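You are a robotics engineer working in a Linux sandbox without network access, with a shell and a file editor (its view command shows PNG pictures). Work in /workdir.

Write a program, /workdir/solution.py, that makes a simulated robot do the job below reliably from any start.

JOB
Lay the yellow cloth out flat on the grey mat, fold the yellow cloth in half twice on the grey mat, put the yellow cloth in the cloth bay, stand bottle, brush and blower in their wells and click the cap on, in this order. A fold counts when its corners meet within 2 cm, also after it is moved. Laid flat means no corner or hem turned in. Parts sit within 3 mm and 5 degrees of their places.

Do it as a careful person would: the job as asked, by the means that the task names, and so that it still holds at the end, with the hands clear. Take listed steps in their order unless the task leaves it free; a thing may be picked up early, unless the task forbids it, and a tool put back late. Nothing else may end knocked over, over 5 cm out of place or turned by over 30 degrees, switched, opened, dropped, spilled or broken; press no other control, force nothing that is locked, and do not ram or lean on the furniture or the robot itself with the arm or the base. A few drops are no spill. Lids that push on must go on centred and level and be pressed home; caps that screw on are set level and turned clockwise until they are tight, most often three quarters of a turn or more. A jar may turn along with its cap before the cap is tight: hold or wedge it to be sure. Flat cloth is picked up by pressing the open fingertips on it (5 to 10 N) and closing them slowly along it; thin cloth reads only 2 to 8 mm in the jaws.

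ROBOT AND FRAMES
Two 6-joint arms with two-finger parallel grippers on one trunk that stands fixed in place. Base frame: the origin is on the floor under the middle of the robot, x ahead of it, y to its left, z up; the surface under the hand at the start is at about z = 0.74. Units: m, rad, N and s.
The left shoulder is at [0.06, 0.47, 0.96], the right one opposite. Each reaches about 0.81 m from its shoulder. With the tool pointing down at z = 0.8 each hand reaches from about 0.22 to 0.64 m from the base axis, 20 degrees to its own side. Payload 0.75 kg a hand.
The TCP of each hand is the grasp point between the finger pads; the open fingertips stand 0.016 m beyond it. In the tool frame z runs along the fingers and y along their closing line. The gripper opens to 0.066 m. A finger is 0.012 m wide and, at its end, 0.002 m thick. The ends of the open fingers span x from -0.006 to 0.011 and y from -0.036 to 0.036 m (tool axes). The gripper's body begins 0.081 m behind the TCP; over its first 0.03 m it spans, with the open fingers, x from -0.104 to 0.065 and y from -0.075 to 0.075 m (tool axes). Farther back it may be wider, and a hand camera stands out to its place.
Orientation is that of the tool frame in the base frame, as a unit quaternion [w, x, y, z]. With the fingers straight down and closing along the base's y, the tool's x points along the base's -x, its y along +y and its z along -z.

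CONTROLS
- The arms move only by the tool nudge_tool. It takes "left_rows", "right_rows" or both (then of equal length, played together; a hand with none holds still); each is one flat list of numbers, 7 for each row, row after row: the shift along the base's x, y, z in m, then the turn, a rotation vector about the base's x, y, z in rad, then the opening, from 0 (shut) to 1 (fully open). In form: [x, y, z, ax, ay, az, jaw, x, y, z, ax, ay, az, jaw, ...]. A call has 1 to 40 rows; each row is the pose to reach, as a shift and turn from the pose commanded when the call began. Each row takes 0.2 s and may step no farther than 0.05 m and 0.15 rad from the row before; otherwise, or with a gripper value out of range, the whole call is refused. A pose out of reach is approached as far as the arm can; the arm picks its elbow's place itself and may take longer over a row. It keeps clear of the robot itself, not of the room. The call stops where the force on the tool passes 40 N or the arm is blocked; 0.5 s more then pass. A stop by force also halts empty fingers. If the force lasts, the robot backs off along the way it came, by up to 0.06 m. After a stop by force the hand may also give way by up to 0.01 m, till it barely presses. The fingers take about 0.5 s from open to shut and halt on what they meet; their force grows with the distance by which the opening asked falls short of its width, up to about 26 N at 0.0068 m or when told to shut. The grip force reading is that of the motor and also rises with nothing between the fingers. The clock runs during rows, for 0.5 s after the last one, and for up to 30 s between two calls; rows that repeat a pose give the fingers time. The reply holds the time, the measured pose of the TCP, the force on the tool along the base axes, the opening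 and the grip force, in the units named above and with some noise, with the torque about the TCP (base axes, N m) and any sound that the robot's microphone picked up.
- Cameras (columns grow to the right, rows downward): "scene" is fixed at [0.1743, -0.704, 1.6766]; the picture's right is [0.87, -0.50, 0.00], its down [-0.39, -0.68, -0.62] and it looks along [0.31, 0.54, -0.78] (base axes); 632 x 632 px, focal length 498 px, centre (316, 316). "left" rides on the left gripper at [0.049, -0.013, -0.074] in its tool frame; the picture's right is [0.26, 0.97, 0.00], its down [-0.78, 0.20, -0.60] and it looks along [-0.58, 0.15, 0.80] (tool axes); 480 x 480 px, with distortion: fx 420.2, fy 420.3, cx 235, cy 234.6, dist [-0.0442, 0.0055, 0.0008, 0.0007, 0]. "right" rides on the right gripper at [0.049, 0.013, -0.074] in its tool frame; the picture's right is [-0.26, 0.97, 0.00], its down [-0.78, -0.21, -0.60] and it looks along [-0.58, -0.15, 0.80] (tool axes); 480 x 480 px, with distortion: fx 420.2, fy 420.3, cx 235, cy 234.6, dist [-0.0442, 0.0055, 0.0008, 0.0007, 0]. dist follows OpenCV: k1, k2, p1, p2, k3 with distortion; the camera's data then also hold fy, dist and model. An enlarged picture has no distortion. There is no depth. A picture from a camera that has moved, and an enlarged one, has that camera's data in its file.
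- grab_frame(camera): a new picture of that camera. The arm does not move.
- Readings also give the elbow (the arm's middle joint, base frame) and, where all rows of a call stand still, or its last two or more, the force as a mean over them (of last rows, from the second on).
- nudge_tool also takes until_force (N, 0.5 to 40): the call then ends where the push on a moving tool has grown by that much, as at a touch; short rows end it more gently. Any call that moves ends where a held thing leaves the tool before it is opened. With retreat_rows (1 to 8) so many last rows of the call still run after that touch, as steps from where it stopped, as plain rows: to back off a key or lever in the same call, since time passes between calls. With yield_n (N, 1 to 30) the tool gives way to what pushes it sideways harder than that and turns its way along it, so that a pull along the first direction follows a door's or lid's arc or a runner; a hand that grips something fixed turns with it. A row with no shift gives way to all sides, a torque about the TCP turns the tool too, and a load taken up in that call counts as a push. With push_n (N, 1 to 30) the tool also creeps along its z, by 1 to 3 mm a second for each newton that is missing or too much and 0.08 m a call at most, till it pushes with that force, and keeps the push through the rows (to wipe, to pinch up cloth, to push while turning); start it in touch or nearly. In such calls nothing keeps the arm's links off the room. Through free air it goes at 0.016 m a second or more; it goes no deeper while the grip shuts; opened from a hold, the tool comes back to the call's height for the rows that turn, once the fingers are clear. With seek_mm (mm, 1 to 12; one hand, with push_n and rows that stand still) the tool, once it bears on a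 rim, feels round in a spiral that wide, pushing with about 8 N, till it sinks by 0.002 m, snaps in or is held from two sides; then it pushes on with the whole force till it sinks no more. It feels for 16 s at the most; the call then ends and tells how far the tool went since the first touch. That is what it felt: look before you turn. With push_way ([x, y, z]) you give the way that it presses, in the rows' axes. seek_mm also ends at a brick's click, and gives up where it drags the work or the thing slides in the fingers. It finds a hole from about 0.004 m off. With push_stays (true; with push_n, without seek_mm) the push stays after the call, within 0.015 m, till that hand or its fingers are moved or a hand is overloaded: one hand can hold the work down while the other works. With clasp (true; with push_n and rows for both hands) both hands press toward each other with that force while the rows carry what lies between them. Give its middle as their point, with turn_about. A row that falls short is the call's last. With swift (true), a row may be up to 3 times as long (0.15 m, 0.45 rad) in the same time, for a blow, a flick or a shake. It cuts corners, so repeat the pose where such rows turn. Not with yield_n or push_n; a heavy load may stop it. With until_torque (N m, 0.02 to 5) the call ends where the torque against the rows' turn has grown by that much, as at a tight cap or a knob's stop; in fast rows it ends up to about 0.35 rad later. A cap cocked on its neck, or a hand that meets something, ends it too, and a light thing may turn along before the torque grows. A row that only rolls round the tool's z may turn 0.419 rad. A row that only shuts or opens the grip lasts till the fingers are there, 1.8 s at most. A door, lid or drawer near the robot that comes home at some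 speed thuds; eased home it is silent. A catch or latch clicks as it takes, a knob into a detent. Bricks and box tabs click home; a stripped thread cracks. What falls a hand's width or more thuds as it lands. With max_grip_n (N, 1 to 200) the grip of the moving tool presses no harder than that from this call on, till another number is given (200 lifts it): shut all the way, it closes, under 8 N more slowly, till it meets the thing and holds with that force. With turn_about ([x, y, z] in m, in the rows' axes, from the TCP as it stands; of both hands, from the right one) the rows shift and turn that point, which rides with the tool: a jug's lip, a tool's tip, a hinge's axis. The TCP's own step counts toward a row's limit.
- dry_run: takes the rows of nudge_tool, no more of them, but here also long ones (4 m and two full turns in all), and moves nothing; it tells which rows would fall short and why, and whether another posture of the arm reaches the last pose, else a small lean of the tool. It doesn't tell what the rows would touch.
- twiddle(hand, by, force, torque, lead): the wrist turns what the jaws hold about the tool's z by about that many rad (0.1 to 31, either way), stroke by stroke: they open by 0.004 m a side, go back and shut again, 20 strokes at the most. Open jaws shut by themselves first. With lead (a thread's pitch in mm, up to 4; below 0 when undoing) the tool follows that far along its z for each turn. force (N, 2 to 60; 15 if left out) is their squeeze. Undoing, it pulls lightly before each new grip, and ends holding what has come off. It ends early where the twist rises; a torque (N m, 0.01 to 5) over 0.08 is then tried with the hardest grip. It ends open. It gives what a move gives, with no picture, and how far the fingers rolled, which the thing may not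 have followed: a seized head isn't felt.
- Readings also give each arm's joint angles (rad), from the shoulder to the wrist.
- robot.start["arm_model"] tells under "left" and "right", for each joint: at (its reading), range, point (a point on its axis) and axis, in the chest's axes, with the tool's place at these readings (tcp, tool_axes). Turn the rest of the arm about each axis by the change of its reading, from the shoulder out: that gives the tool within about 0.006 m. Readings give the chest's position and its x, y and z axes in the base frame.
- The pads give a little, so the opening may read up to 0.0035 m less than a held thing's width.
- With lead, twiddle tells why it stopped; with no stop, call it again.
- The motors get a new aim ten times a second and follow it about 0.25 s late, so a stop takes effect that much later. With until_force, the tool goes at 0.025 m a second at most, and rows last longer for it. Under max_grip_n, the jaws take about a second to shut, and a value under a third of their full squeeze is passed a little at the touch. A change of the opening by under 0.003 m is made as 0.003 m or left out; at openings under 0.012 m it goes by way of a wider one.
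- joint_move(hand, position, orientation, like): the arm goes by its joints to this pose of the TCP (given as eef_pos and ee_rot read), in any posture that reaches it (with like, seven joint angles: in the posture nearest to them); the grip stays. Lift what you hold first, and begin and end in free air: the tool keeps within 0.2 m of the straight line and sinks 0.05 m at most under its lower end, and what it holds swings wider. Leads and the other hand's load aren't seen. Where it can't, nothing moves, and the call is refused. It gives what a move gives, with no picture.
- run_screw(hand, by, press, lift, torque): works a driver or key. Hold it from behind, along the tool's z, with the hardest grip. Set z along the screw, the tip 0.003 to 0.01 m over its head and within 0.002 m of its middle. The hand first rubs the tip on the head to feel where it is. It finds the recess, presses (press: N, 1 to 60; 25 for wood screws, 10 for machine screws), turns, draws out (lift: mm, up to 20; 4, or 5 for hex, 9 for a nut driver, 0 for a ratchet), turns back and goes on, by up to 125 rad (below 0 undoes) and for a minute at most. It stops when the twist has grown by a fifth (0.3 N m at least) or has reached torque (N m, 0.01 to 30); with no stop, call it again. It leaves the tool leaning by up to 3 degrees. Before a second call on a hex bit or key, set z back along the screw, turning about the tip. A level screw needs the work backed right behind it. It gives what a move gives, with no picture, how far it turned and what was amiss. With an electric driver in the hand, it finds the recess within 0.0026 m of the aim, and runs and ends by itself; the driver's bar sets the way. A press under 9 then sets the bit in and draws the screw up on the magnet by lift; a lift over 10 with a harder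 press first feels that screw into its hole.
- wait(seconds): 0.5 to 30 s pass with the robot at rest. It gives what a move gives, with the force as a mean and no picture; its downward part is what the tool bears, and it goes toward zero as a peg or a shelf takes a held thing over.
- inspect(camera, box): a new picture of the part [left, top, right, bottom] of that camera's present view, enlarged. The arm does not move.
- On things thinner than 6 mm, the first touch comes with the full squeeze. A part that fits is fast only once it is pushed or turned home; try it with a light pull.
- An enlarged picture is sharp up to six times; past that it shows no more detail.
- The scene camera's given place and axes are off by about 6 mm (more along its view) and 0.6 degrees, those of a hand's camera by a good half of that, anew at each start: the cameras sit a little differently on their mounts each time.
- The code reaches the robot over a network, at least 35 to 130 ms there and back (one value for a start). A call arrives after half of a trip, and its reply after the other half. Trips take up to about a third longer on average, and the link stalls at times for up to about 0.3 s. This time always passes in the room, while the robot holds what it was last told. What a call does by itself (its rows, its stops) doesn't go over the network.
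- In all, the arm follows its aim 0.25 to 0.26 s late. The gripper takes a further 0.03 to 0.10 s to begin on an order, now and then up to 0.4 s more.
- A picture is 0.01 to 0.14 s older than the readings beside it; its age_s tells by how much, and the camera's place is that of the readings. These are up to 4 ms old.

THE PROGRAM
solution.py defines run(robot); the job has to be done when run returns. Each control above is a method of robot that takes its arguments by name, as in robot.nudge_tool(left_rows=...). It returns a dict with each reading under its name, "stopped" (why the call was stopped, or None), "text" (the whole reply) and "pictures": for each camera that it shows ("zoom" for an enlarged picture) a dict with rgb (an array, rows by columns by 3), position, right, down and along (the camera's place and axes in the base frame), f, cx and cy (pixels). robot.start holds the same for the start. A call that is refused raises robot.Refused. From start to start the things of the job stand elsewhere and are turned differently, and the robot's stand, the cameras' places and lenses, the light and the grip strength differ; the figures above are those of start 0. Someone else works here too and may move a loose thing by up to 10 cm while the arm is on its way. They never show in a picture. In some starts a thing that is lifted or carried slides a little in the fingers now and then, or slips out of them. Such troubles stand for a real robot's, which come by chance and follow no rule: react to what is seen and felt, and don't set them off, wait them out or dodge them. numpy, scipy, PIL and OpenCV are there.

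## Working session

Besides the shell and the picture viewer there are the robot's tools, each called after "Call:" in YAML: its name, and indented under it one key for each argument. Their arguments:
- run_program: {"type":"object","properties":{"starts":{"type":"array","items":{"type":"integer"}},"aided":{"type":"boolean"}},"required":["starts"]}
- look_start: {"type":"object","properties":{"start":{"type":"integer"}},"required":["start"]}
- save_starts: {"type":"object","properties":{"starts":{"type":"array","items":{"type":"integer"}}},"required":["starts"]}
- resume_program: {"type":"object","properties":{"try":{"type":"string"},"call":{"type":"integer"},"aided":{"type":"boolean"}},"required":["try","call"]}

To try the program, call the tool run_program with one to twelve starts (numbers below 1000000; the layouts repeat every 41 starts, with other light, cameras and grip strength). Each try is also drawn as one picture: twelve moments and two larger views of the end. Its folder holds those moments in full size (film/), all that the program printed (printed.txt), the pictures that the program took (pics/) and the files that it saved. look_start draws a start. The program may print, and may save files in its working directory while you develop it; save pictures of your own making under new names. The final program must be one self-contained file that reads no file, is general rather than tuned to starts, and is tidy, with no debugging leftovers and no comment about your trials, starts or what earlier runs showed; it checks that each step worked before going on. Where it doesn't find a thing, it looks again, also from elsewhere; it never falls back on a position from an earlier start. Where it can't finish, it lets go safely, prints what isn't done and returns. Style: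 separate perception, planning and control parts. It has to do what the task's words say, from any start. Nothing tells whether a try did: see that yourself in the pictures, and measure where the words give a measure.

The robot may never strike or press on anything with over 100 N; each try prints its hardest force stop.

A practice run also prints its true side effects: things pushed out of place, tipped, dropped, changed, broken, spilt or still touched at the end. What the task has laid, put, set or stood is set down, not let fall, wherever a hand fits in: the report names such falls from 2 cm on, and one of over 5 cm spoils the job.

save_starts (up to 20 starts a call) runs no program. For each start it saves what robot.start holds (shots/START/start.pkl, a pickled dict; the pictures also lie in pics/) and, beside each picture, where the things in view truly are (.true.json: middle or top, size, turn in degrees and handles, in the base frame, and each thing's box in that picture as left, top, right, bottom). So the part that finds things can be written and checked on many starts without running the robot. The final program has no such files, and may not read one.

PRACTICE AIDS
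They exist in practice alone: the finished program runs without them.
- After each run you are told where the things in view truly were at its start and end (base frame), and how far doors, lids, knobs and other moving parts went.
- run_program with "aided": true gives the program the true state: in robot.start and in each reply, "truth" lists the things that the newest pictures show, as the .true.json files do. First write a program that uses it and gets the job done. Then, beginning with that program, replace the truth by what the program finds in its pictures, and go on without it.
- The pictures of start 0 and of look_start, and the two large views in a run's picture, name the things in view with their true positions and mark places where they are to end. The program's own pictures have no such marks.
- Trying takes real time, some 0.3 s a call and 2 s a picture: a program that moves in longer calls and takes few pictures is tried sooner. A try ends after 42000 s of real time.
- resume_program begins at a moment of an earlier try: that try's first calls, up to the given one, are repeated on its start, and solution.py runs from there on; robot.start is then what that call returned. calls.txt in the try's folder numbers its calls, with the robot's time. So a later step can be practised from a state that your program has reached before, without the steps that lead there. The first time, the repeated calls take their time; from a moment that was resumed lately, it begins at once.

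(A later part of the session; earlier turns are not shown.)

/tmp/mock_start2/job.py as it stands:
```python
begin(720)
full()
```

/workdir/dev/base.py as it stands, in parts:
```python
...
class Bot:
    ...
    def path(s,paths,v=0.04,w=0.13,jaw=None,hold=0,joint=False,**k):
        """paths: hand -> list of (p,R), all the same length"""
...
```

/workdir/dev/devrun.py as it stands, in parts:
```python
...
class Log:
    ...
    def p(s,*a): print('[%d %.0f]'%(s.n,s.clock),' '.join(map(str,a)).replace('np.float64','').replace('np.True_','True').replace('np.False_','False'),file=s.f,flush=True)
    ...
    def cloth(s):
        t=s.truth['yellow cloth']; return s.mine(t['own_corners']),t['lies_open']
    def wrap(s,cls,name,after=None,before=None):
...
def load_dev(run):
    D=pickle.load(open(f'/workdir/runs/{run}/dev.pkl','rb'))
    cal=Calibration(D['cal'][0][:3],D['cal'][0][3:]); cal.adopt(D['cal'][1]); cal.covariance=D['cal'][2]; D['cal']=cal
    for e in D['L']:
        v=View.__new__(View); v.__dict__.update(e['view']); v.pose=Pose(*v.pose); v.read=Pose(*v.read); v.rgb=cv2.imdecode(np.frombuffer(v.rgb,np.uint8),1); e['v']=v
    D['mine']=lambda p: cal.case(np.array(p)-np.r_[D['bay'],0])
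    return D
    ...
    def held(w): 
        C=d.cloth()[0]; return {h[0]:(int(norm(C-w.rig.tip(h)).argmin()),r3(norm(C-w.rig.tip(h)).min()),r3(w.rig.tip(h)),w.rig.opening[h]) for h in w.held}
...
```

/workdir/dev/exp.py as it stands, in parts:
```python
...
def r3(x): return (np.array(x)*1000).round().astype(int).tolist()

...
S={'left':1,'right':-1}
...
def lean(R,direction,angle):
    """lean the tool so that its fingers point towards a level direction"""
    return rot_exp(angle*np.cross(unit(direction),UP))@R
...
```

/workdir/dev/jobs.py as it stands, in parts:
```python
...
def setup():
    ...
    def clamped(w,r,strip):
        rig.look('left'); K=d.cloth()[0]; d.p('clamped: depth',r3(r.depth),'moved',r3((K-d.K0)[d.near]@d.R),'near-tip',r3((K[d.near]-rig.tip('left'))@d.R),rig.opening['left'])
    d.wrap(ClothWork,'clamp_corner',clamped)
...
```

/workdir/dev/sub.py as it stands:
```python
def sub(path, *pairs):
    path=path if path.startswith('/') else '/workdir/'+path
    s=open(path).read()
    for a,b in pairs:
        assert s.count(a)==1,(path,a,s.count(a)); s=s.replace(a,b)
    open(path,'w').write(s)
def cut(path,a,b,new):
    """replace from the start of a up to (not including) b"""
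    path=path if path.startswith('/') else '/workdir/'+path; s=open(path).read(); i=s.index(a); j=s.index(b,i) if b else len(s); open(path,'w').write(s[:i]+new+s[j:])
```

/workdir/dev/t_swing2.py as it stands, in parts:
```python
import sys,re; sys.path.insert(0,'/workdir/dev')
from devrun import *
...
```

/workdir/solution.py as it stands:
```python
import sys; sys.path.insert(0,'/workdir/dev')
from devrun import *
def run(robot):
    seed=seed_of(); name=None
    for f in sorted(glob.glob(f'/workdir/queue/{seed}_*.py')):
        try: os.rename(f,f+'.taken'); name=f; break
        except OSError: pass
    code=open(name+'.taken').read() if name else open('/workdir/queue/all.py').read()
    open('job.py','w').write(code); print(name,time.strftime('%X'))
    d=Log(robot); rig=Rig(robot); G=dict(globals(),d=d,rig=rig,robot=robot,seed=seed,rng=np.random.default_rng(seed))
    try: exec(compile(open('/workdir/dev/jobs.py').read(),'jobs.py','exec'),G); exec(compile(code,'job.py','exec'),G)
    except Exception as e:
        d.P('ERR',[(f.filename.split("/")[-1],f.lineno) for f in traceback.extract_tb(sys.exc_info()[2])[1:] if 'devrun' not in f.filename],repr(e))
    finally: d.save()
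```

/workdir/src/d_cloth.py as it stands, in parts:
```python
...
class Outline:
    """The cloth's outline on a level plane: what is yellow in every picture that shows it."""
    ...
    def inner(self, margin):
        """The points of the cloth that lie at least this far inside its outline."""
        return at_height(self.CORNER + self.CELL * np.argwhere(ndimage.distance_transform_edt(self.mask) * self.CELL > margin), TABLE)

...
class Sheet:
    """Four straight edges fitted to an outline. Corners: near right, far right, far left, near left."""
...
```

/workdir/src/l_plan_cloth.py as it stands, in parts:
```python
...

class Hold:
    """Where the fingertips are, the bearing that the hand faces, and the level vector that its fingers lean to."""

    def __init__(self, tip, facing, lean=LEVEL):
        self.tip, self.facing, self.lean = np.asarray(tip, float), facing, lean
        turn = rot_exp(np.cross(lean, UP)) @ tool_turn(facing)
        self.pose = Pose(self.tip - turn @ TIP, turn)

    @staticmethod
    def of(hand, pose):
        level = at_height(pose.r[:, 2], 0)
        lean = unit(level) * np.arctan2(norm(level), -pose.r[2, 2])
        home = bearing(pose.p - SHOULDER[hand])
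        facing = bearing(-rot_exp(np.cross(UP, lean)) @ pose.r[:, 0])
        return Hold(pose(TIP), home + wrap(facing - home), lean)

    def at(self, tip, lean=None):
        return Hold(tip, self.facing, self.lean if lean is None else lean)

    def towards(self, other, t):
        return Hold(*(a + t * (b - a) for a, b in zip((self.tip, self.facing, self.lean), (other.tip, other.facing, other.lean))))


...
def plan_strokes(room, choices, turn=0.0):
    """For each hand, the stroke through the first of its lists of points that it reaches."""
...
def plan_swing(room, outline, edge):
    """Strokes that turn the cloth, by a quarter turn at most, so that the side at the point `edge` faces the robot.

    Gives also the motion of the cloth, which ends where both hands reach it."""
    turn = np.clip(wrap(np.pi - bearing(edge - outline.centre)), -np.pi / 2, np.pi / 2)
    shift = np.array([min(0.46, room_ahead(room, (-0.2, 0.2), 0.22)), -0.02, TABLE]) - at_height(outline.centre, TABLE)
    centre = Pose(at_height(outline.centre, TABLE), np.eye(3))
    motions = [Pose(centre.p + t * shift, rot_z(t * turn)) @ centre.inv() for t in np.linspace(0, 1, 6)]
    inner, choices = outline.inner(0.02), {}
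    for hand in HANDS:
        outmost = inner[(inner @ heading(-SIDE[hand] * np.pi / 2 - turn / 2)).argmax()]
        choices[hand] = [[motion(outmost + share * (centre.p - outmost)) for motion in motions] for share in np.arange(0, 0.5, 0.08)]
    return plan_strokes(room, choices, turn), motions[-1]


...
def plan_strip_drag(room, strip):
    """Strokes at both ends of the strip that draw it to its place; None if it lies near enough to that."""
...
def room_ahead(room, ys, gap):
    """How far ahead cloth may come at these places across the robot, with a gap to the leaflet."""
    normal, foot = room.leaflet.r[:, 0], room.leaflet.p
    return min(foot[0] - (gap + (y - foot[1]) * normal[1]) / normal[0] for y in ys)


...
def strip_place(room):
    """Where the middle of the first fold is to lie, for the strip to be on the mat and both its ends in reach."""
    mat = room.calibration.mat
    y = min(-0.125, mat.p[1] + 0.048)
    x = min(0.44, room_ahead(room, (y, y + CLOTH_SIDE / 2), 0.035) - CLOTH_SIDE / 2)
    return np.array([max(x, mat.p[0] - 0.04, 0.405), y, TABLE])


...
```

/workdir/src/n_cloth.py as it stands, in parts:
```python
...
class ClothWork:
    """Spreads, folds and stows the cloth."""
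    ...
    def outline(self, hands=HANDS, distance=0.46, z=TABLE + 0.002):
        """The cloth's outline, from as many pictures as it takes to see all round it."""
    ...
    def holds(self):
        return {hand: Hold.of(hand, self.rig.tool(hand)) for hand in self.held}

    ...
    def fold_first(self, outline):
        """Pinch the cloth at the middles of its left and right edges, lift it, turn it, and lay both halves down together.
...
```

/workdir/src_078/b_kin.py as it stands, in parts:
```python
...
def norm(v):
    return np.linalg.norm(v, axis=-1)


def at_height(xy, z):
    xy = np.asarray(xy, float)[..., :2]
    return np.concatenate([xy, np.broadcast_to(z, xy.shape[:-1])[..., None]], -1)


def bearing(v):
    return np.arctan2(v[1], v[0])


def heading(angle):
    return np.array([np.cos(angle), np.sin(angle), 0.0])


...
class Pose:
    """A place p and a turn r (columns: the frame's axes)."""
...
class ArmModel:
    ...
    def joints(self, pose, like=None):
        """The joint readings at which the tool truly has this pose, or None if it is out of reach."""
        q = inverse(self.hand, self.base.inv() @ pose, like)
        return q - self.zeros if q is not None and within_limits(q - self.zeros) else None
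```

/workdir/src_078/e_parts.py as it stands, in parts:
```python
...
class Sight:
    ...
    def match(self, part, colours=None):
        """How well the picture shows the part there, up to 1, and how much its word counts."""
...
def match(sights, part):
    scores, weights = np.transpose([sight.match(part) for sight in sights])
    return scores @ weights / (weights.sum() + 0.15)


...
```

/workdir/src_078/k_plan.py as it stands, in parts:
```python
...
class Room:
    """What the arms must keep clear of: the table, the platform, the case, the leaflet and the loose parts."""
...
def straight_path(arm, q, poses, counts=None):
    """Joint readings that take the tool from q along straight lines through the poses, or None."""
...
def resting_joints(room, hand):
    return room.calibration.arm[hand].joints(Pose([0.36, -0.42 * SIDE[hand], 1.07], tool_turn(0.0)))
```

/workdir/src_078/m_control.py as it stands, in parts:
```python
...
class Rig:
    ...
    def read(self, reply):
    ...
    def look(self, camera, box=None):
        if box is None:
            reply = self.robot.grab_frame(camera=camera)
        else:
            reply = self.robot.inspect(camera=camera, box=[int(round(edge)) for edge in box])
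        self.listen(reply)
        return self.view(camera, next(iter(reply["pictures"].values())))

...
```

```bash
cd /workdir; cat > /tmp/e4.py <<'EOF'
import sys; sys.path.insert(0,'/workdir/dev')
from sub import *
P='src/l_plan_cloth.py'
cut(P,"        outmost = inner[(inner @","    return plan_strokes(room, choices, turn)",'''        outward, beyond = inner @ heading(-SIDE[hand] * np.pi / 2 - turn / 2), norm((inner - SHOULDER[hand])[:, :2])
        starts = (inner[(outward - 5 * np.maximum(0, beyond - 0.69 + less) - less * 25 * norm(inner - centre.p) ** 2).argmax()]
                  for less in (0, 0.02, 0.04, 0.08, 0.14, 0.2))
        choices[hand] = [[motion(start) for motion in motions] for start in starts]
''')
cut(P,"        outward, beyond = inner @","    return plan_strokes(room, choices, turn)",'''        outward = inner @ heading(-SIDE[hand] * np.pi / 2 - turn / 2)
        outmost = inner[(outward - 5 * np.maximum(0, norm((inner - SHOULDER[hand])[:, :2]) - STROKE_REACH)).argmax()]
        choices[hand] = [[motion(outmost + share * (centre.p - outmost)) for motion in motions] for share in np.arange(0, 0.5, 0.08)]
''')
sub(P,("\n\n\nclass Hold:","\nSTROKE_REACH = 0.675  # from a shoulder, of fingertips on the table\n\n\nclass Hold:"))
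EOF
python /tmp/e4.py; cd dev; python t_swing.py;  python t_swing2.py | cut -c1-60
```

```text
208 A0.88: 19/20 g141 19/19 g178
212 DOUBLED54/0.49 | A0.49: 19/19 g82 19/19 g89 | A0.70: 19/19 g83 19/20 g140 | A0.75: 20/20 g129 20/19 g136 | A0.87: 20/19 g132 19/20 g153
214 A0.85: 20/19 g106 18/19 g116 | A0.85: 20/19 g109 20/19 g111
215 A0.40: X 19/19 g70
217 A0.82: 19/18 g88 20/19 g179 | A0.85: 20/19 g103 18/18 g150 | A0.49: 19/28 g41 39/19 g52 | A0.49: 19/28 g51 36/19 g55 | A0.41: 19/20 g41 22/19 g60 | A0.53: 19/18 g78 19/19 g34
219 
222 A0.72: 18/19 g100 20/19 g151 | A0.83: 20/19 g136 19/20 g135 | A0.87: 20/20 g138 19/19 g113 | A0.71: 20/19 g100 19/20 g113
226 A0.43: 19/19 g39 19/19 g71 | A0.79: 20/20 g121 20/19 g126 | A0.78: 20/20 g121 20/19 g123 | A0.77: 20/20 g128 20/18 g113 | A0.43: 19/19 g86 19/19 g77 | A0.43: 19/20 g85 19/19 g114 | A0.70: 19/20 g65 19/19 g127
229 A0.43: X X | DOUBLED274/0.48 | A0.48: X 19/19 g94 | A0.49: 20/19 g117 20/19 g113 | DOUBLED319/0.47 | A0.47: 19/20 g38 20/19 g65 | A0.55: X 19/18 g103
231 A0.86: 19/18 g153 20/18 g144
239 A0.41: X 18/19 g33 | A0.69: 20/19 g104 19/19 g103 | A0.45: 20/20 g88 X | DOUBLED175/0.35 | A0.45: 20/20 g39 19/19 g81 | A0.78: 19/19 g124 20/20 g107 | A0.81: 19/19 g151 20/19 g121
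242 A0.62: 18/19 g36 19/20 g97 | A0.70: 19/20 g79 19/20 g86 | A0.77: 20/20 g159 19/19 g168
217 0.82   left yyyyyyy [590, 52] [333, 78] [np.float64(0.6)
217 0.85   left yyyyyyy [522, -22] [345, 77] [np.float64(0.6
222 0.72   left yyyyyyy [546, 2] [291, 44] [np.float64(0.6),
222 0.83   left yyyyyyn [502, -36] [273, 62] [np.float64(0.6
222 0.87   left yyyyyyy [556, 12] [265, 55] [np.float64(0.6)
222 0.87   left yyyyyyy [558, 16] [266, 59] [np.float64(0.6)
222 0.71   left yyyyyyy [486, 8] [252, 45] [np.float64(0.3),
242 0.62   left yyyyynn [504, -38] [360, -23] [np.float64(0.
242 0.70   left yyyyyyy [572, 30] [313, 47] [np.float64(0.6)
242 0.77   left yyyyyyy [542, -2] [328, 38] [np.float64(0.6)
231 0.86   left yyyyynn [546, 2] [249, 41] [np.float64(0.6),
```

```bash
cd /workdir; cat > /tmp/e5.py <<'EOF'
import sys; sys.path.insert(0,'/workdir/dev')
from sub import *
P='src/l_plan_cloth.py'
sub(P,("""        choices[hand] = [[motion(outmost + share * (centre.p - outmost)) for motion in motions] for share in np.arange(0, 0.5, 0.08)]
""","""        arcs = (np.array([motion(outmost + share * (centre.p - outmost)) for motion in motions]) for share in np.arange(0, 0.6, 0.08))
        choices[hand] = [arc for arc in arcs if arc[:, 0].min() > mat.p[0] - MAT_HALF]
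"""),
("""    turn = np.clip(wrap(np.pi - bearing(edge - outline.centre)), -np.pi / 2, np.pi / 2)
    shift = np.array([min(0.46, room_ahead(room, (-0.2, 0.2), 0.22)), -0.02, TABLE]) - at_height(outline.centre, TABLE)
    centre = Pose(at_height(outline.centre, TABLE), np.eye(3))
""","""    mat, centre = room.calibration.mat, Pose(at_height(outline.centre, TABLE), np.eye(3))
    turn = np.clip(wrap(np.pi - bearing(edge - centre.p)), -np.pi / 2, np.pi / 2)
    shift = np.array([min(mat.p[0] - 0.005, room_ahead(room, (-0.2, 0.2), 0.21)), -0.03, TABLE]) - centre.p
"""))
EOF
python /tmp/e5.py; cd dev; python t_swing.py | cut -c1-150; cat t_f1.py | head -30; grep -n "mock\|MOCK" mock.py | head
```

```text
208 A0.88: 19/20 g153 19/19 g190
212 DOUBLED54/0.49 | A0.49: 19/25 g76 19/19 g89 | A0.70: 19/19 g83 19/20 g158 | A0.75: 20/20 g139 20/19 g135 | A0.87: 20/19 g145 19/20 g126
214 A0.85: 39/19 g96 18/46 g96 | A0.85: 37/19 g100 20/47 g93
215 A0.40: X 19/19 g75
217 A0.82: 19/18 g93 20/19 g189 | A0.85: 20/19 g107 18/18 g149 | A0.49: 19/28 g37 X | A0.49: 19/28 g51 47/19 g34 | A0.41: 19/20 g37 41/19 g75 | A0.53:
219 
222 A0.72: 18/19 g99 20/7 g97 | A0.83: 31/19 g131 19/20 g132 | A0.87: 41/20 g126 19/40 g75 | A0.71: 40/19 g87 19/20 g120
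226 A0.43: 19/19 g42 19/32 g96 | A0.79: 20/20 g120 20/19 g131 | A0.78: 20/20 g120 20/19 g128 | A0.77: 20/20 g128 20/18 g106 | A0.43: 44/19 g65 31/19 g
229 A0.43: X X | DOUBLED274/0.48 | A0.48: X 19/19 g97 | A0.49: 20/19 g127 20/19 g115 | DOUBLED319/0.47 | A0.47: 19/20 g37 20/19 g38 | A0.55: 20/20 g51
231 A0.86: 19/18 g170 20/18 g144
239 A0.41: X 18/19 g35 | A0.69: 20/19 g128 19/19 g107 | A0.45: 33/20 g81 25/19 g49 | DOUBLED175/0.35 | A0.45: 20/20 g40 19/19 g62 | A0.78: 19/19 g110 
242 A0.62: 18/19 g33 19/20 g96 | A0.70: 19/20 g73 19/20 g86 | A0.77: 20/20 g158 19/19 g148
import sys,re,glob; import numpy as np
np.set_printoptions(precision=0,suppress=True,linewidth=200)
U=lambda v:v/np.linalg.norm(v)
for f in sorted(glob.glob(f'/workdir/runs/{sys.argv[1]}_start*/log.txt'),key=lambda f:int(f.split('start')[1].split('/')[0])):
    L=open(f).read().split('\n'); i=[k for k,l in enumerate(L) if 'FLAT' in l or 'timeup' in l][0]; L=L[i:]
    def get(key,n=0):
        l=[l for l in L if re.match(r'\[\d+ \d+\] '+key+' ',l)]
        if len(l)<=n: return None,None
        l=l[n]; C=np.array(eval(re.search(r'(\[\[.*?\]\])',l).group(1)),float); m=re.search(r'(\{.*\})',l)
        return C,(eval(m.group(1)) if m else None)
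    C,h=get('pinch')
    if C is None: continue
    P,hp=get('pinched'); H,hh=get('hang'); R,_=get('released')
    c=C.mean(0); idx={(C[k,0]>c[0],C[k,1]>c[1]):k for k in range(4)}
    s=f.split('start')[1].split('/')[0]
    for hand,left in (('l',True),('r',False)):
        n,fa=idx[False,left],idx[True,left]; u=U(C[fa]-C[n]); tip=np.array(hp[hand][2])
        print('%3s'%s,hand,'side %.0f'%np.linalg.norm(C[fa]-C[n]),'lead aim %3.0f'%((np.array(h[hand][0])-(C[n]+C[fa])/2)@u),'got %3.0f'%((tip-(C[n]+C[fa])/2)@u),'inset %3.0f'%abs(np.cross(tip-C[n],u)[2]),'open',hp[hand][3],
          'moved near %3.0f far %3.0f'%((P[n]-C[n])@u,(P[fa]-C[fa])@u),'| hang near %3.0f far %3.0f'%(hh[hand][2][2]-H[n,2],hh[hand][2][2]-H[fa,2]),'diff %3.0f'%(H[fa,2]-H[n,2]),'dx %3.0f'%(H[fa,0]-H[n,0]),'| final top-bottom',R[fa]-R[n])
1:"""kinematic stand-in for the robot: python mock.py START [file]"""
26:                else: print('mock: out of reach',h,P.p)
48:        d=f'/tmp/mock_start{seed}'; os.makedirs(d,exist_ok=True); os.chdir(d); m=Mock(int(seed)); os.environ['MOCK']='1'
```

```bash
cd /workdir/dev; cat > t_f1plan.py <<'EOF'
import sys,re; sys.path.insert(0,'/workdir/dev')
from devrun import *
class Stub:
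    def __init__(s,room): s.room,s.calibration=room,room.calibration; s.opening={h:.002 for h in HANDS}; s.joints={h:resting_joints(room,h) for h in HANDS}; s.log=[]
    def arm(s,h): return s.calibration.arm[h]
    def tool(s,h): return s.arm(h).tool(s.joints[h])
    def tip(s,h): return s.tool(h)(TIP)
    def wait(s,t): pass
    def shift(s,*a): pass
    def glide(s,poses,speed=0,**k):
        for h,w in poses.items():
            p=straight_path(s.arm(h),s.joints[h],w); assert p is not None,h; s.joints[h]=p[-1]
        s.log.append([(r3(Hold.of('left',p).tip-[0,0,TABLE]),np.round(Hold.of('left',p).lean[:2],2).tolist()) for p in poses['left'][-3:]])
for r in sorted(glob.glob('/workdir/runs/078_start*')):
    D=load_dev(r.split('/')[-1]); room=Room(D['cal']); room.leaflet,room.leaflet_half=Pose(*D['leaflet']),LEAFLET_HALF+.02
    E=[e for e in D['events'] if e['kind']=='outline']; k=[i for i,e in enumerate(E) if e['stage']=='f1']
    if not k: continue
    e=E[k[0]-1]; o=Outline.__new__(Outline); o.points,o.known,o.centre=e['points'],e['known'],e['centre']
    rig=Stub(room); w=ClothWork(rig); w.approach=lambda h:None; w.release=lambda *a:None
    class C: offset=lambda s,*a:0
    w.close_look=lambda h:C()
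    def pinch(holds,j): 
        for h,x in holds.items(): rig.joints[h]=rig.arm(h).joints(x.pose); w.held[h]=0
    w.pinch=pinch; w.fold_first(o); print(r[-3:],rig.log[-2][-1],'|',*rig.log[-1])
    e=E[k[0]]; o.points,o.known,o.centre=e['points'],e['known'],e['centre']; sh=Sheet(o); S=plan_strip_drag(room,sh)
    print('    strip',r3(sh.centre-strip_place(room)-.0625*LEFTWARD),round(bearing(sh.ahead),2),S and {h:[(r3(x.tip[:2]),round(float(norm(x.lean)),1)) for x in v] for h,v in S.items()})
EOF
python t_f1plan.py
```

```text
208 ([307, -75, 21], [0.28, -0.03]) | ([304, -105, 20], [0.36, -0.17]) ([303, -125, 9], [0.4, -0.24])
    strip [-16, -4, 0] -0.04 None
212 ([301, -75, 21], [0.28, -0.03]) | ([298, -105, 20], [0.36, -0.17]) ([297, -125, 9], [0.4, -0.24])
    strip [5, 4, 0] 0.0 None
214 ([281, -75, 21], [0.28, -0.03]) | ([278, -105, 20], [-0.0, -0.27]) ([277, -125, 9], [0.0, -0.35])
    strip [3, -1, 0] 0.02 None
215 ([297, -75, 21], [0.28, -0.03]) | ([294, -105, 20], [0.36, -0.17]) ([293, -125, 9], [0.4, -0.24])
    strip [3, 1, 0] 0.03 None
219 ([304, -75, 21], [0.28, -0.03]) | ([301, -105, 20], [0.36, -0.17]) ([300, -125, 9], [0.4, -0.24])
    strip [2, 7, 0] -0.04 None
222 ([304, -75, 21], [0.28, -0.03]) | ([301, -105, 20], [0.32, -0.1]) ([300, -125, 9], [0.4, -0.24])
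    strip [3, 6, 0] 0.01 None
229 ([306, -75, 21], [0.28, -0.03]) | ([303, -105, 20], [0.36, -0.17]) ([302, -125, 9], [0.4, -0.24])
    strip [25, -36, 0] -0.27 {'left': [([368, -16], 0.1), ([324, -12], 0.1)], 'right': [([608, -84], 0.7), ([574, -12], 0.7)]}
231 ([295, -75, 21], [0.28, -0.03]) | ([292, -105, 20], [0.36, -0.17]) ([291, -125, 9], [0.4, -0.24])
    strip [-2, 0, 0] 0.0 None
242 ([298, -75, 21], [0.28, -0.03]) | ([295, -105, 20], [0.36, -0.17]) ([294, -125, 9], [0.4, -0.24])
    strip [1, 3, 0] 0.03 None
```

```bash
cd /workdir; python - <<'EOF'
import glob,collections,re
c=collections.defaultdict(list)
for r in sorted(glob.glob('runs/0[67]*_start*')):
    n,s=re.match(r'runs/(\d+)_start(\d+)',r).groups()
    try: L=open(r+'/log.txt').read()
    except: continue
    if int(n)>=66 and 'cleared' in L: c[int(s)%41].append(n+('F' if 'FLAT' in L else '-'))
print({k:' '.join(c[k]) for k in range(41)})
EOF
python - <<'EOF'
import sys; sys.path.insert(0,'/workdir/dev')
from sub import *
sub('dev/jobs.py',("        rig.look('left'); K=d.cloth()[0]; d.p('clamped: depth'","        rig.look('right'); rig.look('left'); K=d.cloth()[0]; d.p('clamped: depth'"))
EOF
timeout 500 python dev/mock.py 2 /workdir/solution.py 2>&1 | tail -8
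```

```text
{0: '', 1: '', 2: '067F', 3: '073F 078F', 4: '067F', 5: '', 6: '', 7: '073F 078F', 8: '', 9: '073F 078F', 10: '078F', 11: '', 12: '067F 073F 078-', 13: '', 14: '067F 073F 078F', 15: '073F', 16: '', 17: '073F 078F', 18: '', 19: '067F', 20: '073F', 21: '067- 078-', 22: '', 23: '', 24: '067F 073F 078F', 25: '067F', 26: '073F 078F', 27: '', 28: '', 29: '', 30: '', 31: '073F', 32: '067-', 33: '', 34: '067- 073F 078-', 35: '', 36: '', 37: '067F 078F', 38: '', 39: '067-', 40: ''}
spreading: no second corner is in reach
spreading: no second corner is in reach
spreading: no second corner is in reach
spreading: no second corner is in reach
spreading: no second corner is in reach
[721] TIME UP spread
real 41
sim 721 calls 465
```

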